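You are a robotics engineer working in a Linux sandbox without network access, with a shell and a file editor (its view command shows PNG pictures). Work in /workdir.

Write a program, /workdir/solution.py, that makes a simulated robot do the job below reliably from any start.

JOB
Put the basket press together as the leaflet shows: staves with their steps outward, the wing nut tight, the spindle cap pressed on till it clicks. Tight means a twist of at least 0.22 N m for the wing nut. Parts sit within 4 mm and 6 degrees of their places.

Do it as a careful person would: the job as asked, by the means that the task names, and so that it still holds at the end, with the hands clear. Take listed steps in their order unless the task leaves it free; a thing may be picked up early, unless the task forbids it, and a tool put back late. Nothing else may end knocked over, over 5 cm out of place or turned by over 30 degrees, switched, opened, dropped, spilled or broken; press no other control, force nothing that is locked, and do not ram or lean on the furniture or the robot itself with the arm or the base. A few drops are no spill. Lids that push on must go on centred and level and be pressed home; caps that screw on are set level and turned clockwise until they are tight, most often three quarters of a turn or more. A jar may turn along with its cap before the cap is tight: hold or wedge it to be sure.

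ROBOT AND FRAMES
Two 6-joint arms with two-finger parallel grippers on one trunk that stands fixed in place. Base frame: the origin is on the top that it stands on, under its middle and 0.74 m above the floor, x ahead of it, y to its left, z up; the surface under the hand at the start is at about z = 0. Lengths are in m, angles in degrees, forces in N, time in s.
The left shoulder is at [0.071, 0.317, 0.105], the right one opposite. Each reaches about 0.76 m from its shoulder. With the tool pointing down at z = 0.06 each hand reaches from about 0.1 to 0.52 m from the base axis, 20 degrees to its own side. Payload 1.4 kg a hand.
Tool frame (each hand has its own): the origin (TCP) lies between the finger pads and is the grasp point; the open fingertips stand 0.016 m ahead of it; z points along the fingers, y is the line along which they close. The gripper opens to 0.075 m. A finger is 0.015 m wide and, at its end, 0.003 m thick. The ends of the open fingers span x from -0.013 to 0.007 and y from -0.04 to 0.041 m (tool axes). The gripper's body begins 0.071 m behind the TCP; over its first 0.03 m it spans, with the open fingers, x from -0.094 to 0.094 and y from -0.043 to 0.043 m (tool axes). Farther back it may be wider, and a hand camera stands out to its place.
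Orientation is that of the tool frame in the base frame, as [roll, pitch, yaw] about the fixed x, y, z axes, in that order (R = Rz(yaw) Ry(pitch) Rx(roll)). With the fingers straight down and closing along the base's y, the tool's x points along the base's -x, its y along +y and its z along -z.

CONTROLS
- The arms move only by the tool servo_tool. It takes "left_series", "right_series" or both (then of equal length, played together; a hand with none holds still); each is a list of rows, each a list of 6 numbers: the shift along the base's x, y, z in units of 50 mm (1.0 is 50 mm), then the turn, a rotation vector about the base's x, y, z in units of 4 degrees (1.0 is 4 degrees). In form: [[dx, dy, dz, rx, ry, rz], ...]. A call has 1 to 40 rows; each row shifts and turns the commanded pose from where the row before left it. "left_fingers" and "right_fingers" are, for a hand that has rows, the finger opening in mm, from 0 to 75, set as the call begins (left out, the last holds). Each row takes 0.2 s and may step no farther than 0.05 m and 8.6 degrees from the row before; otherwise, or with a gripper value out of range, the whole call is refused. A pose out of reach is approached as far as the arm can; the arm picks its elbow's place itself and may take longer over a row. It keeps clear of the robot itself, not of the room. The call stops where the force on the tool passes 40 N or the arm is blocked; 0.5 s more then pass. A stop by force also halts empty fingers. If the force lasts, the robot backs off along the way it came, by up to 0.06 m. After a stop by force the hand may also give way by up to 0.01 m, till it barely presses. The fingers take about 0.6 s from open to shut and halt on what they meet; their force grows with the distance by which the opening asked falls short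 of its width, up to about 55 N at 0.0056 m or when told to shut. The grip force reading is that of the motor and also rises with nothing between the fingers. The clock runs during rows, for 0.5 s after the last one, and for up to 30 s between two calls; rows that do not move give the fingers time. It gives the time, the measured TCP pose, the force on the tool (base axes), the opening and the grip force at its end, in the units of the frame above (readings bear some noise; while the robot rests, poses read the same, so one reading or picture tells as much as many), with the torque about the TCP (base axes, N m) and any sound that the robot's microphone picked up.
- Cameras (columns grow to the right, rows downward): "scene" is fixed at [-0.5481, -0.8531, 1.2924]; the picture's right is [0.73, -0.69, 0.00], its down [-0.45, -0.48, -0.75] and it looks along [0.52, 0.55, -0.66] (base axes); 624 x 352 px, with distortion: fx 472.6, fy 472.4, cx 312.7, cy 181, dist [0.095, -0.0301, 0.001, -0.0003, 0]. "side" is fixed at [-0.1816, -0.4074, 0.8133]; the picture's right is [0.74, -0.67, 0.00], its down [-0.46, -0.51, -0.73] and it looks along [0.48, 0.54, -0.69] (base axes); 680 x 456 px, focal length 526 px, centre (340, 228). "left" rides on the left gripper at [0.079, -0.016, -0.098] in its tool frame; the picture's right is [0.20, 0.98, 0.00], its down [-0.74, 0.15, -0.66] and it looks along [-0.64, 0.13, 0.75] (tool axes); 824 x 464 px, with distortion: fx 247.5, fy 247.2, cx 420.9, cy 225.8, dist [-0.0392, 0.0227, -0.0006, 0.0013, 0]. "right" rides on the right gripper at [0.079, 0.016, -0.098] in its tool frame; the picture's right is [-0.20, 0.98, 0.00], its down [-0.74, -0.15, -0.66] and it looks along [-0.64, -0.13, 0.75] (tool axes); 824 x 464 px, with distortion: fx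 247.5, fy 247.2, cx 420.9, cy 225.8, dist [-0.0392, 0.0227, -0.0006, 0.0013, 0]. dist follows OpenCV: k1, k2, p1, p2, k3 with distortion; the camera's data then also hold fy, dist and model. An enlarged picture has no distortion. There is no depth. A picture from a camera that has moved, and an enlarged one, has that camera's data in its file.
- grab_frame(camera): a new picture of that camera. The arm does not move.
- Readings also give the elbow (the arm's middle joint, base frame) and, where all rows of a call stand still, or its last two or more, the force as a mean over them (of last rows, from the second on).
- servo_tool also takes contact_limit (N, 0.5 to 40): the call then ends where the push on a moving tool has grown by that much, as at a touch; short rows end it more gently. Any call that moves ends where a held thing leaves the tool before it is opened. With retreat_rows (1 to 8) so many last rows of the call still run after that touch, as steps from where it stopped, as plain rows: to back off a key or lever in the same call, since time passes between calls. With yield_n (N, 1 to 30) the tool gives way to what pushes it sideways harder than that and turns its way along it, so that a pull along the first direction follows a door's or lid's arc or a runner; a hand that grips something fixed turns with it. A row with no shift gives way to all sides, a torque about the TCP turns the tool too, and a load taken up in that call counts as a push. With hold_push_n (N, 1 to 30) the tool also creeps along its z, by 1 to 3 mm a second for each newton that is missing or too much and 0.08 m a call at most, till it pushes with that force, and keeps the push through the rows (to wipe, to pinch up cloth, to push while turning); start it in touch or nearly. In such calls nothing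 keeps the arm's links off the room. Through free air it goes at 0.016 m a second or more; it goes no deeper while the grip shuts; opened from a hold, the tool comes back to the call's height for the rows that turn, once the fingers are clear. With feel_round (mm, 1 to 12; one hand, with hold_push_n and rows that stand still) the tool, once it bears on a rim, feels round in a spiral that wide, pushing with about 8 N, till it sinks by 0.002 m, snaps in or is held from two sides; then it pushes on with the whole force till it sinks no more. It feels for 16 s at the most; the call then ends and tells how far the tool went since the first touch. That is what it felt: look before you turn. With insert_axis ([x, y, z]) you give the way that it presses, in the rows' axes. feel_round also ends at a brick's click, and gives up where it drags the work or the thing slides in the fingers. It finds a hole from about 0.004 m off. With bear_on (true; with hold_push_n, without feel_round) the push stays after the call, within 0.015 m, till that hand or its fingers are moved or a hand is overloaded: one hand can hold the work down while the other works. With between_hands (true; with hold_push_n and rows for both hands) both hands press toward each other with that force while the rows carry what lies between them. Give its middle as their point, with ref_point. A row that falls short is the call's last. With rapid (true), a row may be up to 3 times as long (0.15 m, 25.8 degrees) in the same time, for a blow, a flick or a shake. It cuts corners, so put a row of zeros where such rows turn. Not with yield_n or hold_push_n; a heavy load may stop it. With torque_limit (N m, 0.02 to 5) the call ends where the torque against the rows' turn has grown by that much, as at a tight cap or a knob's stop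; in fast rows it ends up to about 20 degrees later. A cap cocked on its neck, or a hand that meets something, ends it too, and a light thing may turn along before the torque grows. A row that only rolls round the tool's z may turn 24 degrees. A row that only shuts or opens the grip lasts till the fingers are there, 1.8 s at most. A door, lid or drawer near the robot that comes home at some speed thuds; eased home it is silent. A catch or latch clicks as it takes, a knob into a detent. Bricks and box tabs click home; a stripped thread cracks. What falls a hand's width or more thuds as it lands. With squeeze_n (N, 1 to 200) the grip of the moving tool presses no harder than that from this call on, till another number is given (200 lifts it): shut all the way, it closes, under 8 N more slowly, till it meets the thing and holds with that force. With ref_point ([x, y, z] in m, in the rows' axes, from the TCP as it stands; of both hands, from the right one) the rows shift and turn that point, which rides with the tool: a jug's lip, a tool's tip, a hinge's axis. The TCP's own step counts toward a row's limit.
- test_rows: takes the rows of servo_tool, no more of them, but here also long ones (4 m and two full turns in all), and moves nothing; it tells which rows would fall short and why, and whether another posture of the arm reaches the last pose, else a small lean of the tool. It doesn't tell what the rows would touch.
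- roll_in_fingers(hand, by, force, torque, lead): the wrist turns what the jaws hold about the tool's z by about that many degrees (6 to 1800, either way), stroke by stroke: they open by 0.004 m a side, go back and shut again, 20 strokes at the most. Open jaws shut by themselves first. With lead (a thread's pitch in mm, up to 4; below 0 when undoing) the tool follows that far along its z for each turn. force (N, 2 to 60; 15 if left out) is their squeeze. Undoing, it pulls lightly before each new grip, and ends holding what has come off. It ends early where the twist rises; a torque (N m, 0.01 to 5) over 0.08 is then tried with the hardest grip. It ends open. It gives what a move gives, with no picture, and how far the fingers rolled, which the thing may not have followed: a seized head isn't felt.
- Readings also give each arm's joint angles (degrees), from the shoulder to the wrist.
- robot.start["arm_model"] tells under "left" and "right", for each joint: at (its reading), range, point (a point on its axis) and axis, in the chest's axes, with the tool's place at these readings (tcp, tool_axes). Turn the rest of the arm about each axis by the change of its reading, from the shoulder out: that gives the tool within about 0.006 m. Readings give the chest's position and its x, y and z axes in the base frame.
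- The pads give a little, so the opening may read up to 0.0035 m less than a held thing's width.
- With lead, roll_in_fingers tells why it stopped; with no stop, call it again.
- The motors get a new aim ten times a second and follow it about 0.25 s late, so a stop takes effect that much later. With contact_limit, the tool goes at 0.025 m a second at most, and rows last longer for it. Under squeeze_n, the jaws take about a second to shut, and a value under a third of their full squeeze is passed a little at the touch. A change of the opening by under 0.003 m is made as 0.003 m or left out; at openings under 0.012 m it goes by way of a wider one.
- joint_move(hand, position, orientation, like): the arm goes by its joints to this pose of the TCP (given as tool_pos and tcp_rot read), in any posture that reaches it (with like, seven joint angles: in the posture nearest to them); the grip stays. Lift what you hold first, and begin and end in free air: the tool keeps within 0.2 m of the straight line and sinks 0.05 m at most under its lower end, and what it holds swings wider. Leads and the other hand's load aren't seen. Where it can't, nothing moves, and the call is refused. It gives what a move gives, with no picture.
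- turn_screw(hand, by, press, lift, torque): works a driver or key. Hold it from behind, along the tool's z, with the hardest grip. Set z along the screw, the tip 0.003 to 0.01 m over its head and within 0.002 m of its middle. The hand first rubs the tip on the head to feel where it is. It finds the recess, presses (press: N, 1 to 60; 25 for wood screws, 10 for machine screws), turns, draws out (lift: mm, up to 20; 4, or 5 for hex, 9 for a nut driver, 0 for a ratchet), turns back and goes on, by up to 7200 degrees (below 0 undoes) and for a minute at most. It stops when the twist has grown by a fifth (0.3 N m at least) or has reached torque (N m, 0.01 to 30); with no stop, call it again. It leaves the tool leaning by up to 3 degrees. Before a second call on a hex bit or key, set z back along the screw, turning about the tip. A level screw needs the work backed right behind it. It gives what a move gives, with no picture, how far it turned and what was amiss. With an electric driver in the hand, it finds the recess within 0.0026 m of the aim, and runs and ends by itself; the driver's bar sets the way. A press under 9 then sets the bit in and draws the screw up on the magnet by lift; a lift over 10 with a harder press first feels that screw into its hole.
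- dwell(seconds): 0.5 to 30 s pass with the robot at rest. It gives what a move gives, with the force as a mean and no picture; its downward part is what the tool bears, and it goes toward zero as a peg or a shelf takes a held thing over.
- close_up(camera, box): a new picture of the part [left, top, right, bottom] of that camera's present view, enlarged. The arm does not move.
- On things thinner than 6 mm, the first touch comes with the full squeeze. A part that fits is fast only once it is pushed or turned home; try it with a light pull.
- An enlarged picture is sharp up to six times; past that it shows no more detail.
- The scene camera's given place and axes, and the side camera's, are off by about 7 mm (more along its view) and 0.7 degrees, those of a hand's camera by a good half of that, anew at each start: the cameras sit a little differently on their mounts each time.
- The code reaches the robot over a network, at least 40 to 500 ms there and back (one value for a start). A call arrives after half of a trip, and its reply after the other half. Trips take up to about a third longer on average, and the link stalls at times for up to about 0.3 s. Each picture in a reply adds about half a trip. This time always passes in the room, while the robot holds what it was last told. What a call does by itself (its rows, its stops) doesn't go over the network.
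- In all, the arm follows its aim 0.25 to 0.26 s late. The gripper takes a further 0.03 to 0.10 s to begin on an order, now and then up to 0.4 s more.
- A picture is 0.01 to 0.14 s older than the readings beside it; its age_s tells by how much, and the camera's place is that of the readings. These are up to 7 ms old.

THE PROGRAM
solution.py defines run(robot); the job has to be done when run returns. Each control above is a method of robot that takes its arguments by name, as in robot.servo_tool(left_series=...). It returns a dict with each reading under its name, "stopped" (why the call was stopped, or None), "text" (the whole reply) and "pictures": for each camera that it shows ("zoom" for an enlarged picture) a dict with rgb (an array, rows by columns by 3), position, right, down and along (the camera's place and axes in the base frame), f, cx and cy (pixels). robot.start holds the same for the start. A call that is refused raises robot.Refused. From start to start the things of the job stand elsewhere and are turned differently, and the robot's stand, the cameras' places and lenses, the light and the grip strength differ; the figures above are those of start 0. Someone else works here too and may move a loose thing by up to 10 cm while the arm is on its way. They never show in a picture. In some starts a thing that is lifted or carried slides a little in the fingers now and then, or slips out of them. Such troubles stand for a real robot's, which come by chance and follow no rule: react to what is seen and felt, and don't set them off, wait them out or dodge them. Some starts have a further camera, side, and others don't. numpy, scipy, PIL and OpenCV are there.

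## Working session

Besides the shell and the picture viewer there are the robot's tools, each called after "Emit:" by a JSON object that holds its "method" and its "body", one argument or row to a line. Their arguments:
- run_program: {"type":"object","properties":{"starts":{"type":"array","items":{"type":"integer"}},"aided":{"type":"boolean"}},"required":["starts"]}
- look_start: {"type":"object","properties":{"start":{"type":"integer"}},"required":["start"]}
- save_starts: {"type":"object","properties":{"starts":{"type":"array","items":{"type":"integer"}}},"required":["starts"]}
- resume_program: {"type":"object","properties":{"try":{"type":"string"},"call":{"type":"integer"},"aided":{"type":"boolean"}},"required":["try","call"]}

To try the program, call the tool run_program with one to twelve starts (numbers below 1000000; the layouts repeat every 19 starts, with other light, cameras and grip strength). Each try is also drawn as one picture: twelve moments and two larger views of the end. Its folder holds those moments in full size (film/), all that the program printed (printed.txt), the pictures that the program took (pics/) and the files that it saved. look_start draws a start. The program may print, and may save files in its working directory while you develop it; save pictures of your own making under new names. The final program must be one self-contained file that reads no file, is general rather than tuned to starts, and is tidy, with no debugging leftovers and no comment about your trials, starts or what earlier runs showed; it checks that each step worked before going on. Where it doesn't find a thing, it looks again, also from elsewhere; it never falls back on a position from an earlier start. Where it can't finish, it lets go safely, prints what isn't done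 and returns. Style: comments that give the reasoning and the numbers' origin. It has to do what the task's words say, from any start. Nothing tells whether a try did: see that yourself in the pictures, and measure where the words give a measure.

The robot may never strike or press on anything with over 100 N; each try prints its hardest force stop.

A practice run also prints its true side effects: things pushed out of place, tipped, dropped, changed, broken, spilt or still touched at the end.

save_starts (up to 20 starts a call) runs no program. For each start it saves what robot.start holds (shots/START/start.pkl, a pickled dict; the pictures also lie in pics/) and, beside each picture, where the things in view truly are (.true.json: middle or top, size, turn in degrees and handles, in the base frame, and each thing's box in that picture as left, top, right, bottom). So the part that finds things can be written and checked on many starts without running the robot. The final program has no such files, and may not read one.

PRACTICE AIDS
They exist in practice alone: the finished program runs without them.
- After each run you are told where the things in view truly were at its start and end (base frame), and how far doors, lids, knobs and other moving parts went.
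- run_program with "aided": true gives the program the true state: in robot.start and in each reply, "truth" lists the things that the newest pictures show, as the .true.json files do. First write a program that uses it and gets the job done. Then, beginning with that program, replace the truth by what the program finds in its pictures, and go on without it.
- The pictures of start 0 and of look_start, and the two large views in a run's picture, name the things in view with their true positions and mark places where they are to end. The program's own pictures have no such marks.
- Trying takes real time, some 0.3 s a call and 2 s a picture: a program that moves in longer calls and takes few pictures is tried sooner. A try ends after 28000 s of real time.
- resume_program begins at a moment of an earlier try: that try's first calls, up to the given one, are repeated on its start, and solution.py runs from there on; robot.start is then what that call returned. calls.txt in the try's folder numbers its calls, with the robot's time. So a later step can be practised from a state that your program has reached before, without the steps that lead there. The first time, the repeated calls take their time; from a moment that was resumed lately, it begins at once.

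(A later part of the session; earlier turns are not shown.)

```bash
cd /workdir; cat src/e_search* src/f_plan*
```

```text
# ---------------------------------------------------------------------------
# Finding the loose things: guesses from a wide picture, proved by a close-up.
# ---------------------------------------------------------------------------

def measure(scene, arm, thing, T, doubt, swing=0, leaning=1.5):
    """Take a close look at a thing that is within doubt of pose T and swing degrees of its heading.

    Gives the pose that fits best, and the fit.
    """
    upright_or_inverted, middle, pitch = abs(T[2, 2]) > 0.95, thing.middle(T), max(doubt / 12, MM)
    has_heading = thing.period or not upright_or_inverted
    link = Link(shift(*middle), (doubt / MM, doubt / MM, 1, leaning, leaning, 20 if has_heading else 0.01))
    item = Item(thing.shape, link, Link(shift(*-middle) @ T))
    view = scene.view(arm, arm.picture(thing.outline(T), doubt + 3 * MM), None, [item], [thing])
    maps = edge_maps(view, 0.8 * pitch / MM * view.scale(middle))
    offsets = grid((-doubt, doubt), (-doubt, doubt), pitch)
    yaws = np.linspace(-swing, swing, 1 + 2 * int(bool(has_heading) * swing * DEG * thing.radius / pitch / 2))
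    scores = np.array([sweep(view, maps, thing.shape, about(middle, UP * yaw * DEG) @ T, offsets.reshape(-1, 3))
                       for yaw in yaws]).reshape(len(yaws), *offsets.shape[:2])
    starts = [shift(*middle + offsets[i, j]) @ rot_z(yaws[scores[:, i, j].argmax()] if len(yaws) > 1 else 0)
              for i, j in peaks(scores.max(0), 3, 3)]
    fit = best_fit([view], link, [link.T] + starts, (2 * pitch / MM, pitch / MM, 0.5, 0.25))
    if thing.period == 180 and upright_or_inverted and isinstance(thing, Part):
        # A round middle fits passably at any turn.
        fit = best_turn(view, item, thing.period)
    return chain_pose(item.chain), fit


def convincing(fit):
    """True fits score 0.45 to 0.8. Chance gives a large shape 0.2 and a small one up to 0.4."""
    return fit.score() > 0.32 + 18 / max(fit.seen(), 120)


def shows_all(fit, thing, eye):
    """Whether each quarter of a thing's length is borne out; a row of staves fits in part when
    it is shifted by one. The eye is given in the thing's frame."""
    points = thing.shape.edges_from(eye)[0]
    points, trace = points[~thing.shape.hides(eye, points)], fit.traces[0]
    axis = (thing.high - thing.low)[:2].argmax()
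    due, bounds = np.histogram(points[:, axis], 4)
    return (np.histogram(trace.points[:, axis], bounds, weights=trace.support)[0] >= 0.21 * due).all()


def inspect(scene, arm, part, doubt=0.012):
    """Correct a part's pose by a close look. Tells whether it is there."""
    T, fit = measure(scene, arm, part, part.T, doubt)
    print("  inspect", part.name, round(fit.score(), 2), round(fit.seen()), show(gap(part.T, T)))
    if convincing(fit):
        part.T = T
    return convincing(fit)


def showing(arm, cameras, spots):
    """For each pose of the camera, which spots it shows from near enough and steeply enough."""
    view = View(arm.lens, [Link(arm.mount)], arm.hand_items(Link(np.eye(4))))
    free = cv2.erode(free_pixels(view).astype(np.uint8), np.ones((25, 25)), borderValue=0) > 0
    rays = spots.reshape(-1, 3) - cameras[:, None, :3, 3]
    at = np.clip(view.pixels((rays @ cameras[:, :3, :3]).reshape(-1, 3)), 0, view.size - 1).astype(int)
    lengths = np.linalg.norm(rays, axis=2)
    shown = free[at[:, 1], at[:, 0]].reshape(lengths.shape) & (lengths < 0.43) & (-rays[..., 2] > 0.57 * lengths)
    return shown.reshape(len(cameras), *spots.shape[:-1])


def guesses(view, thing, attitudes, admits):
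    """The poses on the table at which a thing's edges best meet those in a wide picture.

    The function admits tells which spots of the table are to be tried.
    """
    pitch = np.clip(thing.radius / 14, 2.5 * MM, 5 * MM)
    spots, free = grid(TABLE_X, TABLE_Y, pitch), free_pixels(view)
    maps = edge_maps(view, max(0.4 * pitch / MM, 1))
    # Bare table needs no trying: there have to be edges about the spot.
    busy = cv2.GaussianBlur(maps.max(0) * free, (0, 0), 0.5 * thing.radius / MM)
    at = view.project(spots.reshape(-1, 3) + UP * thing.centre[2]).reshape(*spots.shape[:2], 2)
    tried = admits(spots) & (cv2.remap(busy, at.astype(np.float32), None, cv2.INTER_LINEAR) > 0.05)
    # Which edges show is worked out once for each tile of the table.
    tiles = spots[..., :2] // max(0.08, thing.radius) @ (1000, 1)
    scores = np.zeros((len(attitudes), *tiles.shape))
    for tile in np.unique(tiles[tried]):
        here = tried & (tiles == tile)
        middle = spots[here].mean(0)
        for k, attitude in enumerate(attitudes):
            scores[k][here] = sweep(view, maps, thing.shape, shift(*middle) @ attitude, spots[here] - middle, free)
    return [(shift(*spots[i, j]) @ attitudes[scores[:, i, j].argmax()], 2 * pitch + 4 * MM)
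            for i, j in peaks(scores.max(0), 3, 9) if scores[:, i, j].max() > 0.2 + 0.002 / thing.radius]


def spot(scene, arm, picture, thing, attitudes, admits):
    """Look for one thing in the wide picture that the arm has just taken.

    Gives the places where only a part of it seemed to show.
    """
    hints = []
    for T, doubt in guesses(scene.view(arm, picture), thing, attitudes, admits):
        T, fit = measure(scene, arm, thing, T, doubt, 7, 0.3 if abs(T[2, 2]) > 0.99 else 3)
        print("  spot", thing.name, round(fit.score(), 2), round(fit.seen()), thing.middle(T) / MM, round(yaw_of(T)), round(tilt_of(T)), convincing(fit))
        if convincing(fit):
            if shows_all(fit, thing, apply(inverse(T), (arm.T @ arm.mount)[:3, 3])):
                thing.T = upright(T) if T[2, 2] > 0.99 else T
                return []
            hints.append(thing.middle(T))
    return hints


def search(scene, things, near, radius, fallen=False):
    """Look over the table from one place after another, first within this radius of a point,
    until these things are found. The larger go first, lest a small shape be found in them."""
    spots = grid(TABLE_X, TABLE_Y, 0.02).reshape(-1, 3)

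    def around(point, reach):
        return np.exp(-(np.linalg.norm((spots - point)[:, :2], axis=1) / reach) ** 4)

    wanted, options = around(near, radius) + 0.003, []
    for arm in scene.arms:
        targets = spots[scene.random.choice(len(spots), 12000, p=wanted / wanted.sum())]
        q = scene.viewpoints(arm, targets, (0.2, 0.34), (45, 88))
        options += zip([arm] * len(q), q, showing(arm, arm.frames(q)[-1] @ arm.mount, spots))
    for look in range(min(18, len(options))):
        arm, q, shown = options.pop(np.argmax([wanted @ shown * (1 - 0.05 * np.linalg.norm(q - arm.q))
                                               for arm, q, shown in options]))
        try:
            scene.park(scene.other(arm))
            scene.travel(arm, q)
        except Trouble:
            continue
        wanted[shown] *= 0.25
        picture, camera = arm.picture(), (arm.T @ arm.mount)[None]
        print(" view", look, arm.hand, camera[0, :3, 3] / MM); keep(arm, picture)

        def admits(points):
            close = np.linalg.norm((points - near)[..., :2], axis=-1) < radius * (1.4 + 0.2 * look)
            return close & showing(arm, camera, points)[0]

        for thing in sorted(things, key=lambda thing: -thing.radius):
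            if thing.T is None:
                attitudes = thing.attitudes(5 if thing.radius > 0.1 else 10, fallen or look > 9)
                for hint in spot(scene, arm, picture, thing, attitudes, admits):
                    wanted += around(hint, 1.2 * thing.radius + 0.02)
        if all(thing.T is not None for thing in things):
            return
    raise Trouble("nowhere to be seen: " + ", ".join(thing.name for thing in things if thing.T is None))


def match_leaflet(view, cards):
    """How like the leaflet a picture looks at each pose, slid across by up to 20 cm in steps of 5 mm."""
    up, across = np.meshgrid(np.arange(5, 300, 5), np.arange(-405, 410, 5), indexing="ij")
    pattern = -sum(dark * (np.hypot((across - y) / wide, (up - z) / high) < 1) for y, z, wide, high, dark in DRAWINGS)
    pattern = cv2.GaussianBlur(pattern.astype(np.float32), (0, 0), 0.8)[:, 40:-40]
    points = apply(rot_y(30), np.c_[0 * up.ravel(), across.ravel(), up.ravel()] * MM)
    green = np.where(free_pixels(view), view.image[..., 1], np.nan)
    scores = []
    for T in cards:
        at = view.project(apply(T, points)).reshape(*up.shape, 2).astype(np.float32)
        strip = cv2.remap(green, at, None, cv2.INTER_LINEAR, borderValue=np.nan)
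        # What is out of sight passes for blank card.
        strip[np.isnan(strip)] = np.nanpercentile(np.r_[strip.ravel(), 0], 65)
        scores.append(cv2.matchTemplate(strip, pattern, cv2.TM_CCOEFF_NORMED)[0])
    return np.array(scores)


def find_leaflet(scene):
    """Find the leaflet behind the press, so that the hands can use the room up to it."""
    arm, middle = scene.left, scene.press.T[:3, 3]
    cards = [shift(*middle) @ rot_z(yaw) @ shift(x) for yaw in range(-20, 21, 2) for x in np.arange(0.11, 0.36, 0.005)]
    scene.park(scene.other(arm))
    choices = scene.viewpoints(arm, middle + (0.25, 0, 0.1), (0.4, 0.55), (12, 35))
    scores = []
    for q in choices[np.argsort(np.linalg.norm(choices - parked(arm, -20), axis=1))][:50:10]:
        with contextlib.suppress(Trouble):
            scene.travel(arm, q)
        picture = arm.picture(); keep(arm, picture)
        scores.append(match_leaflet(scene.view(arm, picture, hidden=[scene.beyond]), cards))
        likeness = np.mean(scores, axis=0)
        card, slide = np.unravel_index(likeness.argmax(), likeness.shape)
        T = cards[card] @ shift(y=(slide - 40) * 5 * MM)
        print("  leaflet", round(likeness.max(), 2), T[:2, 3] / MM, round(yaw_of(T)))
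        # The true place scores 0.6 to 0.8, any other under 0.3.
        if len(scores) > 1 and likeness.max() > 0.5:
            scene.things.remove(scene.beyond)
            scene.things.append(Thing("leaflet", leaflet_shape(), T))
            return


def find_kit(scene, parts):
    """Find the rack with its staves, and the other parts."""
    find_leaflet(scene)
    scene.rack = Thing("rack", rack_shape(SLOTS), period=180)
    scene.things += [scene.rack, *parts]
    search(scene, [scene.rack] + [part for part in parts if part.name != "stave"], scene.press.T[:3, 3], 0.42)
    for stave, slot in zip([part for part in parts if part.name == "stave"], SLOTS):
        stave.T = scene.rack.T @ slot
    scene.things.remove(scene.rack)
    scene.rack = Thing("rack", rack_shape(), scene.rack.T)
    scene.things.append(scene.rack)
    scene.floor = 0.0


def look_on_press(scene, part, likely):
    """Look from three places whether a part is in one of these poses."""
    arm = scene.left
    scene.park(scene.other(arm))
    choices = scene.viewpoints(arm, np.mean([part.middle(T) for T in likely], axis=0), (0.16, 0.28), (25, 70))
    for q in choices[:3]:
        with contextlib.suppress(Trouble):
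            scene.travel(arm, q)
        T, fit = max((measure(scene, arm, part, T, 5 * MM) for T in likely),
                     key=lambda found: found[1].score() * min(found[1].seen(), 60))
        print("  on press", part.name, round(fit.score(), 2), round(fit.seen()), T[:3, 3] / MM)
        if convincing(fit):
            part.T = T
            return


def find_again(scene, part, seats):
    """Find a part that was moved or has fallen: on or over its seats, in the rack, or on the table."""
    if part.name == "stave":
        likely = [*seats, *resting_places(scene, part)]
    else:
        likely = [shift(z=h) @ seats[0] for h in np.arange(-0.01, part.entry - part.seat + 0.005, 0.005)]
    likely = [T for T in likely if np.linalg.norm((T[:3, 3] - part.last)[:2]) < 0.09]
    for arm in scene.arms:
        scene.park(arm)
    scene.floor = UNSEEN
    try:
        if likely:
            look_on_press(scene, part, likely)
        if part.T is None:
            search(scene, [part], part.last, 0.13, True)
    finally:
        scene.floor = 0.0


# ---------------------------------------------------------------------------
# Choosing an arm and a grip that serve both to pick a part up and to set it down.
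# ---------------------------------------------------------------------------

class Grip:
    """The tool's pose in a part's frame, and the width between the pads."""

    def __init__(self, T, width):
        self.T, self.width = T, width


def grips(width, leans, heights, at=0.0, azimuths=(0,)):
    """Grips that close along a part's y, over x = at, with the pads' ends at these heights (all mm).

    With a positive lean the tool points toward the part's +x and has its camera underneath.
    """
    found = []
    for lean in leans:
        T = rot_y(180 - lean)
        lowest = apply(T, np.array([(6, 0, 15), (-7.5, 0, 15)]) * MM)[:, 2].min()
        pad = apply(T, (0, 0, 8 * MM))
        found += [Grip(rot_z(azimuth) @ shift(at * MM * np.sign(lean) - pad[0], 0, height * MM - lowest) @ T,
                       width * MM) for height in heights for azimuth in azimuths]
    return found


class Part(Thing):
    """A loose part of the kit."""

    def __init__(self, name, shape, period, seat, grips, falls=(), righting=(), entry=SPINDLE_TOP, play=1.5):
        super().__init__(name, shape, None, period, falls)
        self.last = None            # where to begin looking if it goes missing
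        self.seat = seat * MM       # the height of its foot once it is in place
        self.grips = grips
        self.righting = righting    # further grips, to stand it up again after a fall
        self.entry = entry * MM     # the height at which its foot first meets the press
        self.play = play * MM       # how far off it may be lined up there


def kit():
    """The parts in the leaflet's order."""
    steep, slanted = (-45, -35, -25, -15, 0, 15, 25, 35, 45), (-60, -45, 45, 60)
    lug = (-45, -35, 35, 40, 45, 50)
    return [
        Part("drain plate", plate_shape(38, 3, 12, 22, 6.7), 0, DISH_FLOOR,
             grips(24, (-50, -46, -42, -38, -34, 45, 50, 54), (6, 10)), (), grips(24, (-20, 0, 25), (6,))),
        *(Part("stave", stave_shape(), 360, DISH_FLOOR,
               grips(8.6, (10, 15, 20, 25, 30, 36), (76,), azimuths=(90, -90)),
               [rot_y(-90), rot_y(96), rot_x(90), rot_x(-90)],
               grips(31, slanted, (55,), -4, (0, 180)) + grips(8.6, slanted, (72,), azimuths=(90, -90)),
               SOCKET_TOP, 1.0) for _ in range(8)),
        Part("wide hoop", hoop_shape(57.5, 60.3, 80.5), 180, 68, grips(10, lug, (2,), -73)),
        Part("narrow hoop", hoop_shape(53, 55.8, 76.4), 180, 104, grips(10, lug, (2,), -69)),
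        Part("press plate", plate_shape(40, 9, 12.9, 88, 7.5), 0, 58, grips(25.6, (-55, -45, 35, 45, 55, 65), (64, 72)),
             [rot_y(109)], grips(25.6, (-85, -70, 75, 85), (56,))),
        Part("thrust collar", ring_shape(17, 10, 6.7), 0, 146, grips(34, steep, (1.5,)), [rot_y(90)]),
        Part("wing nut", nut_shape(), 180, 166.5, grips(25, steep, (3,)),
             [rot_y(19) @ rot_x(90), rot_y(-19) @ rot_x(90), rot_x(180)],
             grips(57.3, (-135, *slanted, 135), (9,), azimuths=(90,))),
        Part("spindle cap", cap_shape(), 0, 178.5, grips(18, (15, 20, 25, 30), (7,)), [rot_y(90), rot_y(180)],
             grips(18, (-135, *slanted, 135), (3,), -3), play=0.5)]


# A carry that is more strained than this is not tried.
HOPELESS = 15
# What it counts to put a part down on the way and take it afresh.
REGRIP = 4


def strain(scene, arm, poses, heights, opening, skip):
    """How awkward it is to hold the tool at these heights over each pose: about 1 with room to
    spare, and without bound toward a joint's limit or a collision."""
    poses = np.array([shift(z=h) for h in heights]) @ np.reshape(poses, (-1, 1, 4, 4))
    q = arm.solve(poses)
    room = arm.room(q).reshape(poses.shape[:2])
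    clear = np.zeros(room.shape)
    # A hand that points upward has no place on a table.
    reached = (room > 1).all(1) & (poses[:, 0, 2, 2] < 0)
    if reached.any():
        clear[reached] = scene.clearance(arm, q.reshape(*room.shape, 6)[reached].reshape(-1, 6),
                                         min(opening, 0.075), skip, True).reshape(-1, len(heights))
    again = sum(np.linalg.norm(q - failed, axis=1) < 30 * DEG for which, failed in scene.shunned if which is arm)
    return (4 / np.maximum(room - 1, 1e-3) + 3 / np.maximum(clear / MM - 0.5, 1e-3)
            + 4 * (again + np.zeros(len(q))).reshape(room.shape))


def pick_strain(scene, arm, part, poses, width, gone=()):
    return strain(scene, arm, poses, (0, 0.012), width + 0.014, [part, *gone]).max(1)


def place_strain(scene, arm, part, poses, width, seat):
    """The same for going down to a seat, and how far above it the hand has to let go."""
    top = max(part.entry - seat[2, 3], 0) + 0.008
    heights = np.linspace(0, top, 2 + int(top / 0.01))
    steps = strain(scene, arm, poses, heights, width + 0.006, [part])
    # A height costs the worst that is met on the way down to it, and the drop that is left.
    cost = np.maximum.accumulate(steps[:, ::-1], 1)[:, ::-1]
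    cost[:, 1:] += np.where(heights < top - 0.08, 2 + heights / 0.02, np.inf)[1:]
    return cost.min(1), heights[cost.argmin(1)]


class Plan:
    """One carry: the arm, its grip on the part, and the part's poses at either end."""

    def __init__(self, strain, arm, part, grip, source, goal, drop=0.0, final=True):
        self.strain, self.arm, self.part, self.grip = strain, arm, part, grip
        self.source, self.goal, self.drop = source, goal, drop
        self.final = final  # whether the goal is on the press


def on_press(scene, T):
    return np.linalg.norm((T - scene.press.T)[:2, 3]) < 0.06 and T[2, 3] > 0.025


def resting_places(scene, part, fallen=False):
    """Poses in which the part could be put down: free slots of the rack, or bare spots of the table."""
    others = scene.placed(part)
    if part.name == "stave":
        return np.array([T for T in scene.rack.T @ SLOTS
                         if all(np.linalg.norm((T - other.T)[:3, 3]) > 0.02 for other in others)])
    spots = grid((0.12, 0.5), (-0.3, 0.56), 0.03).reshape(-1, 3)
    for thing in others:
        spots = spots[thing.shape.distance(apply(inverse(thing.T), spots + UP * 3 * MM)) > part.radius + 0.022]
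    # Spots before the press are within reach of both arms.
    spots = spots[np.argsort(np.linalg.norm(spots - scene.press.T[:3, 3] * (0.6, 0.4, 0), axis=1))]
    upright_ones = part.attitudes(30)
    return np.array([shift(*p) @ attitude for p in spots[:60:2] for attitude in upright_ones]
                    + [shift(*p) @ attitude for p in spots[:60:15] if fallen
                       for attitude in part.attitudes(30, True)[len(upright_ones):]])


def plan_carry(scene, part, seats):
    """The least strained way to take a part to its seat, which it may enter in any of these poses.

    Where no grip serves well at both ends, this is the first leg, to a place where it is taken afresh.
    """
    fallen, sources = tilt_of(part.T) > 30, part.T @ part.turns()
    holds = [(arm, grip) for arm in scene.arms for grip in [*part.grips, *part.righting]]
    picks = np.array([place_strain(scene, arm, part, sources @ grip.T, grip.width, part.T)[0]
                      if on_press(scene, part.T) else pick_strain(scene, arm, part, sources @ grip.T, grip.width)
                      for arm, grip in holds])
    places, drops = np.full((2, len(holds), len(seats)), np.inf)
    for k, (arm, grip) in enumerate(holds):
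        if grip in part.grips:
            places[k], drops[k] = place_strain(scene, arm, part, seats @ grip.T, grip.width, seats[0])
    # For each hold, the strain that is still to come once the part is in the hand.
    onward, stands = places.min(1), resting_places(scene, part, fallen)
    if (picks.min(1) + onward).min() > REGRIP + 3 and len(stands):
        poses = stands[:, None] @ part.turns()
        there = np.array([pick_strain(scene, arm, part, poses @ grip.T, grip.width)
                          for arm, grip in holds]).reshape(len(holds), *poses.shape[:2])
        for _ in range(3 if fallen else 1):
            by_way = there.min(2) + (there.min(2) + onward[:, None]).min(0) + REGRIP * (2 - stands[:, 2, 2])
            onward = np.minimum(onward, by_way.min(1))
    k = (picks.min(1) + onward).argmin()
    (arm, grip), i = holds[k], picks[k].argmin()
    if max(picks[k, i], onward[k] / 3) > HOPELESS:
        raise Trouble(f"no hand can take the {part.name} to its seat")
    if onward[k] == places[k].min():
        j = places[k].argmin()
        return Plan(picks[k, i] + onward[k], arm, part, grip, sources[i], seats[j], drops[k, j])
    j = by_way[k].argmin()
    return Plan(picks[k, i] + onward[k], arm, part, grip, sources[i], poses[j, there[k, j].argmin()], final=False)


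def plan_stave(scene, staves, seats):
    """The next stave to carry, such that each of the others still has a socket that suits it."""
    arm, holds = scene.left, np.array([grip.T for grip in staves[0].grips])
    width = staves[0].grips[0].width
    standing = [stave for stave in staves if tilt_of(stave.T) < 30]
    plans = []
    if standing:
        now, later = (np.array([pick_strain(scene, arm, stave, upright(stave.T) @ holds, width, gone)
                                for stave in standing]) for gone in ((), standing))
        places = np.array([place_strain(scene, arm, staves[0], seat @ holds, width, seat)[0] for seat in seats])
        best = np.minimum((later[:, None] + places).min(2), 2 * HOPELESS)
        for i, j in zip(*linear_sum_assignment(best)):
            k, stave = (now[i] + places[j]).argmin(), standing[i]
            plan = Plan(now[i, k] + places[j, k], arm, stave, stave.grips[k], upright(stave.T), seats[j])
            if plan.strain < HOPELESS:
                plans.append((plan.strain - 0.9 * best[i, j], plan))
    return min(plans, key=lambda pair: pair[0])[1] if plans else plan_carry(scene, staves[0], np.array(seats))
```

```bash
cd /workdir; cat src/g_handle* src/h_fasten* src/i_job*
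```

```text
# ---------------------------------------------------------------------------
# Picking up and setting down.
# ---------------------------------------------------------------------------

def nearest_turn(part, T, like):
    """Of the poses that look the same as T, the one whose heading is nearest to that of like."""
    angle = yaw_of(inverse(T) @ like)
    return T @ rot_z(angle - wrap(angle, part.period) if part.period else angle)


def take_hold(scene, plan):
    """Close the fingers on a resting part by the planned grip. Gives the tool's pose."""
    arm, part, grip = plan.arm, plan.part, plan.grip
    opening, part.last = min(grip.width + 0.016, 0.075), part.middle()
    scene.park(scene.other(arm))
    if abs(arm.opening - opening) > 3 * MM:
        arm.grip(opening)
    way = scene.way_out(arm, plan.source @ grip.T, 0.008)
    # This posture counts as one that failed until the fingers are about the part.
    scene.shunned.append((arm, arm.solve(way[0])[0]))
    scene.travel(arm, arm.solve(way[-1])[0])
    if not inspect(scene, arm, part):
        part.T = None
        raise Trouble(f"the {part.name} is not where it was")
    seen = nearest_turn(part, part.T, plan.source)
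    heading = rot_z(yaw_of(seen @ inverse(plan.source))) @ plan.source
    goal = pose(heading[:3, :3], seen[:3, 3]) @ grip.T
    way = [goal @ inverse(way[0]) @ T for T in way[::-1]]
    if arm.room(arm.solve(way)).min() < -2 or not arm.allows(arm.solve(way)):
        raise Trouble(f"the {arm.hand} arm cannot get down to the {part.name}")
    arm.settle(way[0], 3 * MM, arm.line(way[0]))
    stopped = arm.settle(goal, 1.2 * MM, way)
    if not stopped:
        scene.shunned.pop()
        arm.grip(0)
    print("  gripped", part.name, round(arm.opening / MM, 1), show(gap(goal, arm.T)))
    # The pads give, so the opening reads up to 3.5 mm less than the width.
    if stopped or not -4 * MM < arm.opening - grip.width < 3 * MM:
        part.T = None
        arm.grip(opening)
        arm.follow(way[::-1])
        raise Trouble(f"the fingers did not close on the {part.name}: {stopped or 'the width is wrong'}")
    arm.held, part.T = (part, inverse(grip.T)), None
    return goal


def lift(scene, arm, T):
    """Raise the load from tool pose T into the open; off the spindle it goes straight up."""
    part, held = arm.held
    straight = part.entry + 5 * MM - (T @ held)[2, 3] if on_press(scene, T @ held) else 0
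    way = scene.way_out(arm, T, max(straight, 0.02))
    stopped = arm.settle(way[-1], 8 * MM, way)
    if stopped:
        raise Trouble(f"the {part.name} does not lift: {stopped}")


def look_at_load(scene, arm, also=np.zeros((0, 3))):
    """Find how the part sits in the fingers, from a close-up that also takes in these points."""
    part, held = arm.held
    load = Link(held, (3, 3, 3, 4, 4, 4 if part.period else 0.01))
    picture = arm.picture(np.vstack([part.outline(arm.T @ held), also]), 0.012)
    view = scene.view(arm, picture, None, [Item(part.shape, Link(arm.T), load)])
    # A part can slide and swing only in the plane of the pads.
    slides = grid((-0.015, 0.015), (-0.015, 0.015), MM)[..., (0, 2, 1)]
    swings = [about((0, 0, 8 * MM), (0, angle * DEG, 0)) @ held for angle in np.arange(-9, 10, 1.5)]
    maps = edge_maps(view, 0.7 * view.scale(part.middle(arm.T @ held)))
    scores = np.array([sweep(view, maps, part.shape, arm.T @ T, slides.reshape(-1, 3) @ arm.T[:3, :3].T)
                       for T in swings]).reshape(len(swings), *slides.shape[:2])
    starts = [shift(*slides[i, j]) @ swings[scores[:, i, j].argmax()] for i, j in peaks(scores.max(0), 3, 3)]
    fit = best_fit([view], load, [held] + starts)
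    print("  load", round(fit.score(), 2), show(load.offset()))
    # True fits score 0.5 to 0.8.
    if fit.score() < 0.44:
        raise Trouble(f"the {part.name} cannot be made out in the fingers")
    arm.held = (part, load.T)
    return picture


def look_at_press(scene, arm, close_up):
    """The change that takes true poses to those that the arm's model needs hereabouts.

    Where the close-up shows too little of the press, a wider picture is taken.
    """
    part, held = arm.held
    for wide in (False, True):
        hand = Link(arm.T, (1.5, 1.5, 2, 0.6, 0.6, 0.4))
        items = [Item(part.shape, hand, Link(held), fitted=False, margin=MM), Item(scene.press.shape, Link(scene.press.T))]
        view = scene.view(arm, arm.picture(scene.press.outline()) if wide else close_up, hand, items, [scene.press])
        offsets = grid((-0.006, 0.006), (-0.006, 0.006), 0.75 * MM) @ chain_pose(view.chain)[:3, :3].T
        maps = edge_maps(view, 0.6 * view.scale(scene.press.middle()))
        scores = sweep(view, maps, scene.press.shape, scene.press.T, offsets.reshape(-1, 3))
        starts = [shift(*-offsets[i, j]) @ arm.T for i, j in peaks(scores.reshape(offsets.shape[:2]), 2, 3)]
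        fit = best_fit([view], hand, [arm.T] + starts)
        print("  press", round(fit.score(), 2), round(fit.seen()), show(hand.offset()))
        if fit.score() > 0.4 and fit.seen() > 30:
            return arm.T @ inverse(hand.T)
    return np.eye(4)


def line_up(scene, arm, target):
    """Hold the part at the target pose, looking and correcting in turn. Gives the tool's pose for it."""
    part = arm.held[0]
    below = apply(target, [(x, y, -0.025) for x in (-0.02, 0.02) for y in (-0.02, 0.02)])
    for _ in range(5):
        change = look_at_press(scene, arm, look_at_load(scene, arm, below))
        now = inverse(change) @ arm.T @ arm.held[1]
        goal = change @ nearest_turn(part, target, now) @ inverse(arm.held[1])
        error = gap(now, nearest_turn(part, target, now))
        print("  error", show(error))
        if np.linalg.norm(error[:2]) < part.play and abs(error[2]) < 2 * MM and np.linalg.norm(error[3:]) < DEG:
            return goal
        way = scene.way_out(arm, goal)[::-1] if np.linalg.norm(error[:3]) > 0.012 else [goal]
        arm.settle(goal, 1.2 * MM, arm.line(way[0]) + way[1:])
    if np.linalg.norm(error[:3]) + 0.06 * np.linalg.norm(error[3:]) > 5 * MM:
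        raise Trouble(f"the {part.name} cannot be lined up")
    return goal


def foot_height(arm):
    return (arm.T @ arm.held[1])[2, 3]


def dab(arm, T):
    """Lift a part that has caught at pose T and set it on again, ever farther around, till it sinks.

    Gives the shift at which it did, or None. Dragged sideways, it would stick and swing in the fingers.
    """
    caught = foot_height(arm)
    for radius, count in ((0, 1), (1.3 * MM, 6), (2.6 * MM, 9)):
        for angle in np.arange(count) * 2 * math.pi / count:
            aside = shift(radius * math.cos(angle), radius * math.sin(angle))
            poses = [shift(z=h * MM) @ aside @ T for h in (3, 3, 3, 3, 2, 1, 0, 0, 0, 0, 0)]
            arm.press(poses, (0, 0, 0, 0, 0, 0, 1, 2, 3, 3, 3), np.r_[np.ones(10) * 1.2, 0])
            print("  dab", aside[:2, 3] / MM, show(gap(T @ arm.held[1], arm.T @ arm.held[1])), arm.force)
            if caught - foot_height(arm) > 2.2 * MM:
                return aside
    return None


def lower(arm, top, depth, push):
    """Go down from pose top, shaking so that nothing sticks. Tells how much of the depth is left."""
    done, usual_lag, start = 0.0, 0.0, (top @ arm.held[1])[2, 3]
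    while done < depth + push + usual_lag - 0.5 * MM:
        # The command never gets far ahead, so a part that catches is pressed with a few newtons only.
        depths = np.minimum(done + np.minimum(np.arange(1, 8), 4) * 2 * MM, depth + push + usual_lag)
        if arm.follow([shift(z=-d) @ top for d in depths], np.r_[np.ones(6) * 1.2, 0]):
            break
        done, sunk = depths[-1], start - foot_height(arm)
        print("  down", round(done / MM, 1), show(gap(shift(z=-done) @ top @ arm.held[1], arm.T @ arm.held[1])), arm.force)
        if sunk > depth - 2.5 * MM:
            continue
        if done - sunk < usual_lag + 3 * MM:
            usual_lag = (usual_lag + done - sunk) / 2
            continue
        aside = dab(arm, shift(z=-sunk - usual_lag) @ top)
        if aside is None:
            break
        top, done = aside @ top, start - foot_height(arm) + usual_lag
    return depth - start + foot_height(arm)


def release(scene, arm, part, place):
    """Let go of a part that should now be at this place, and look at it on the way up."""
    arm.held, part.T, part.last = None, place, place[:3, 3]
    arm.follow([arm.T] * 3, np.r_[1, 1, 0])
    arm.grip(arm.opening + 0.01)
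    way = scene.way_out(arm, arm.T, 0.016)
    arm.follow(way[:6], 1.0)
    found = inspect(scene, arm, part, 4 * MM)
    if way[6:]:
        arm.follow(way[6:])
    if not (found or inspect(scene, arm, part)):
        part.T = None
    print("  released", part.name, None if part.T is None else show(gap(place, part.T)))


def insert(scene, plan):
    """Carry the part over its seat and lower it, starting afresh from just above wherever it catches."""
    arm, part = plan.arm, plan.part
    height = part.entry + 3 * MM - plan.goal[2, 3]
    way = scene.way_out(arm, shift(z=height) @ plan.goal @ inverse(arm.held[1]))
    scene.travel(arm, arm.solve(way[-1])[0])
    top, depth = None, height - plan.drop
    for _ in range(4):
        top = line_up(scene, arm, shift(z=height) @ plan.goal) if top is None else top
        left = lower(arm, top, depth, 0 if plan.drop else 4 * MM)
        print("  left", round(left / MM, 1))
        if left < 3 * MM:
            return
        # Once the part is on its way, what it sits on guides it better than the camera can.
        entered = height - plan.drop - left > 0.012
        top = shift(z=6 * MM) @ arm.T if entered else top
        arm.follow(arm.line(top) + [top] * 3, 1.0)
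        top, depth = (top, left + 6 * MM) if entered else (None, height - plan.drop)
    raise Trouble(f"the {part.name} does not go down to its seat")


def set_down(scene, arm, place):
    """Put the held part down on the table, or into the rack."""
    above = shift(z=0.02) @ place
    scene.travel(arm, arm.solve(scene.way_out(arm, above @ inverse(arm.held[1]))[-1])[0])
    with contextlib.suppress(Trouble):
        look_at_load(scene, arm)
    way = scene.way_out(arm, above @ inverse(arm.held[1]))[::-1]
    arm.settle(way[-1], 1.5 * MM, arm.line(way[0]) + way[1:])
    lower(arm, way[-1], 0.02, 2 * MM)
    release(scene, arm, arm.held[0], place)


def put_aside(scene, arm):
    """Put down the part that the hand should hold, if it is still there."""
    part, held = arm.held
    arm.held, part.last = None, arm.T[:3, 3]
    arm.grip(0)
    # The thinnest grip, on a stave, reads 7 mm.
    if arm.opening > 4 * MM:
        arm.held = (part, held)
        lift(scene, arm, arm.T)
        places = (resting_places(scene, part, True)[:, None] @ part.turns()).reshape(-1, 4, 4)
        costs = pick_strain(scene, arm, part, places @ inverse(held), arm.opening) - REGRIP * places[:, 2, 2]
        set_down(scene, arm, places[costs.argmin()])


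def free_hand(scene, arm):
    """Leave the hand empty and drawn back, whatever it was doing."""
    for _ in range(2):
        with contextlib.suppress(Trouble):
            if arm.held:
                put_aside(scene, arm)
    if arm.held:
        # It cannot be carried anywhere, so it is lowered onto whatever lies below.
        arm.follow(arm.line(shift(z=-foot_height(arm)) @ arm.T), contact_limit=6)
        arm.held = None
    if scene.clearance(arm, arm.q)[0] < 0.02:
        arm.grip(arm.opening + 0.01)
        arm.follow(scene.way_out(arm, arm.T, 0.008))
    scene.park(arm)


# ---------------------------------------------------------------------------
# The wing nut and the cap.
# ---------------------------------------------------------------------------

# The wrist cannot stand upright over the spindle, so the leaning hand circles it.
HEADINGS = np.arange(0, 360, 5)


def circling_strain(scene, arm, nut, grip, openings):
    """The strain of holding the nut by this grip, at each heading about the spindle."""
    poses = shift(*nut.T[:3, 3]) @ spins(2, HEADINGS * DEG) @ grip.T
    return np.max([strain(scene, arm, poses, (0,), opening, [nut])[:, 0] for opening in openings], axis=0)


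def worst_ahead(costs, degrees):
    """For each heading, the worst cost met on turning clockwise so far."""
    return np.max([np.roll(costs, k) for k in range(degrees // 5 + 1)], axis=0)


def wind(arm, nut, degrees, step, limit):
    """Turn the gripped nut clockwise in steps, until the twist passes the limit (N m).

    Gives the degrees turned and the twists that were read.
    """
    top, done, twists = shift(z=-1.5 * MM) @ arm.T, 0, []
    while done < degrees and not (twists and twists[-1] > limit):
        angles = np.minimum(done + step * np.array([0.5, 1, 1, 1]), degrees)
        if arm.follow([about(nut.T[:3, 3], -UP * a * DEG) @ top for a in angles], np.r_[1, 1, 1, 0]):
            raise Trouble("the hand was stopped while turning the wing nut")
        done = angles[-1]
        twists.append(arm.torque[2] + np.cross(arm.T[:3, 3] - nut.T[:3, 3], arm.force)[2])
    arm.follow([arm.T] * 3, np.r_[1, 1, 0])
    print("  wind", round(done), np.array(twists), round(arm.opening / MM, 1))
    return done, twists


def run_down(scene, nut):
    """Spin the nut down till it meets the collar, by quarter turns: by its hub and its wing tips in turn."""
    options = [(worst_ahead(circling_strain(scene, arm, nut, grip, (0.025, 0.075)), 110), arm, grip)
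               for arm in scene.arms for grip in grips(25, (35, 40, 45), (7,))]
    costs, arm, grip = min(options, key=lambda option: option[0].min())
    if costs.min() > HOPELESS:
        raise Trouble("no hand can circle the wing nut")
    last = HEADINGS[costs.argmin()] - 105
    hold = lambda heading: shift(*nut.T[:3, 3]) @ rot_z(heading) @ grip.T
    next_heading = lambda: last + 12 + (yaw_of(nut.T) - last - 12) % 90
    scene.park(scene.other(arm))
    # Wide open, the fingers pass round the wings with 9 mm to spare.
    arm.grip(0.075)
    heading, idle = next_heading(), [0.08]
    way = scene.way_out(arm, hold(heading), 0.008)[::-1]
    scene.travel(arm, arm.solve(way[0])[0])
    arm.follow(way)
    # The thread is some 10 mm long with a pitch of 1.5 mm: 27 quarter turns.
    for _ in range(36):
        if not inspect(scene, arm, nut, 5 * MM):
            raise Trouble("the wing nut is not on the spindle")
        first = heading + wrap(yaw_of(nut.T) - heading, 90)
        first = first if abs(first - heading) < 8 else next_heading()
        arm.settle(hold(first), 1.5 * MM, [hold(h) for h in np.linspace(heading, first, 1 + int(abs(first - heading) / 5))])
        arm.grip(0)
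        # Wing tips slip from the pads at some 0.5 N m, so this grip ends at the first resistance.
        limit = np.median(idle) + 0.2
        turned, twists = wind(arm, nut, first - last, 10, limit)
        arm.grip(0.075)
        nut.T, idle = nut.T @ rot_z(-turned), idle + twists
        if twists[-1] > limit:
            break
        heading = next_heading()
        arm.follow([hold(h) for h in np.linspace(last, heading, 16)])
    inspect(scene, arm, nut, 5 * MM)
    arm.follow(scene.way_out(arm, arm.T, 0.008))
    return np.median(idle)


def tighten(scene, nut, idle):
    """Twist the nut well past the 0.22 N m that is asked for, since the twist is only reckoned
    from the motors. Tells whether it stood that."""
    # By the hub, the wings catch on the fingers once the hand is 25 degrees ahead of the nut.
    # The wing tips serve where no arm can reach round to that, but they slip at 0.7 N m.
    ways = [(25, skew, 36 + skew, 0.55, abs(skew + 10) / 50) for skew in (-20, -10, 0, 10, 20)]
    ways.append((57.3, 90, 18, 0.42, 4))
    plans = []
    for arm in scene.arms:
        for lean in (35, 45, 55):
            for width, skew, degrees, twist, dislike in ways:
                grip = grips(width, (lean,), (5 if width < 50 else 7,), azimuths=(skew,))[0]
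                costs = worst_ahead(circling_strain(scene, arm, nut, grip, (grip.width, grip.width + 0.016)), degrees)
                for source in upright(nut.T) @ nut.turns():
                    cost = costs[round(yaw_of(source) / 5) % len(HEADINGS)] + dislike
                    plans.append((Plan(cost, arm, nut, grip, source, source), degrees, idle + twist))
    plan, degrees, limit = min(plans, key=lambda option: option[0].strain)
    if plan.strain > 2 * HOPELESS:
        raise Trouble("no hand can take the wing nut")
    arm = plan.arm
    nut.T, arm.held = take_hold(scene, plan) @ arm.held[1], None
    turned, twists = wind(arm, nut, degrees, 1.5, limit)
    release(scene, arm, nut, nut.T @ rot_z(-min(turned, 5)))
    return max(twists) > limit


def screw_nut(scene, nut):
    """One go at screwing the nut down. Tells whether it is tight."""
    if nut.T is None:
        find_again(scene, nut, seats_for(scene, nut)[:1])
    stood = tighten(scene, nut, run_down(scene, nut))
    print("  nut", stood, None if nut.T is None else show(gap(scene.press.T, nut.T)))
    # Down on the collar its foot is at 156 mm; a twist from higher up is a jam.
    return stood and nut.T is not None and nut.T[2, 3] < 0.161


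def press_home(arm):
    """Push the held part straight down, harder and harder, till it clicks."""
    T, force, clicked = arm.T, 0, lambda: "snap" in arm.heard or "click" in arm.heard
    # Push fits take up to 25 N; the robot stops by itself at 40.
    while not clicked() and force < 38 and arm.force[2] < 32:
        force += 3
        if arm.press([T] * 4, force, np.r_[1, 1, 1, 0]):
            break
        print("  push", force, arm.force, clicked())
    arm.press([T] * 8, np.linspace(force, 0, 8), 0)
    if not clicked():
        raise Trouble(f"the {arm.held[0].name} does not click")


# ---------------------------------------------------------------------------
# The job.
# ---------------------------------------------------------------------------

def seats_for(scene, part):
    """All poses in which a part of this kind is in its place."""
    if part.name == "stave":
        turns = spins(2, np.arange(0, 360, 45) * DEG) @ shift(SOCKET_CIRCLE * MM)
    else:
        # The leaflet shows the hoops' lugs square to the spout; all else goes on at any turn.
        turns = spins(2, np.arange(90, 450, 180 if "hoop" in part.name else 7.5) * DEG)
    return scene.press.T @ shift(z=part.seat) @ turns


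def sits_at(part, seat):
    """Whether a part was seen in this seat. The spindle or socket holds it sideways to a
    millimetre, so across the table the test only has to allow for the sighting's error."""
    error = np.abs(gap(seat, nearest_turn(part, part.T, seat)))
    return error[:2].max() < 6 * MM and error[2] < 4 * MM and error[3:].max() < 4 * DEG


def seat_next(scene, parts):
    """Make one carry toward putting these like parts in place. Tells whether all are there."""
    seats = seats_for(scene, parts[0])
    for part in parts:
        if part.T is None:
            find_again(scene, part, seats)
    is_cap = parts[0].name == "spindle cap"
    loose = [part for part in parts if not any(sits_at(part, seat) for seat in seats)
             or is_cap and not scene.clicked]
    if not loose:
        return True
    if len(parts) > 1:
        plan = plan_stave(scene, loose, [seat for seat in seats if not any(sits_at(p, seat) for p in parts)])
    else:
        plan = plan_carry(scene, parts[0], seats)
    tell(plan)
    arm, plan.arm.heard = plan.arm, ""
    lift(scene, arm, take_hold(scene, plan))
    if not plan.final:
        set_down(scene, arm, plan.goal)
        return False
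    insert(scene, plan)
    if is_cap:
        press_home(arm)
        scene.clicked = True
    release(scene, arm, plan.part, plan.goal)
    return False


def persist(scene, step, what, rounds):
    """Repeat a step till it tells that it is done. After a mishap it begins again with free hands."""
    for _ in range(rounds):
        try:
            if step(scene, what):
                return
        except Trouble as trouble:
            print("Beginning again, since", trouble)
            for arm in sorted(scene.arms, key=lambda arm: scene.clearance(arm, arm.q)[0]):
                free_hand(scene, arm)
    raise Trouble(f"it did not work in {rounds} rounds")


def steps_of(parts):
    """The leaflet's steps: what each is called, its function, what it works on, and its rounds."""
    steps = []
    for name in dict.fromkeys(part.name for part in parts):
        alike = [part for part in parts if part.name == name]
        steps.append((f"fitting the {name}" + "s" * (len(alike) > 1), seat_next, alike, len(alike) + 10))
        if name == "wing nut":
            steps.append(("tightening the wing nut", screw_nut, alike[0], 6))
    return steps


def run(robot):
    scene, parts = Scene(robot), kit()
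    steps = steps_of(parts)
    try:
        find_press(scene)
        find_kit(scene, parts)
        while steps:
            persist(scene, *steps[0][1:])
            steps.pop(0)
    except Trouble as trouble:
        print(f"Stopping, since {trouble}. Not done:", ", ".join(step[0] for step in steps))
    for arm in scene.arms:
        try:
            free_hand(scene, arm)
        except Trouble as trouble:
            print(f"The {arm.hand} hand is not drawn back, since {trouble}")
    if not steps:
        print("The press is put together.")
```

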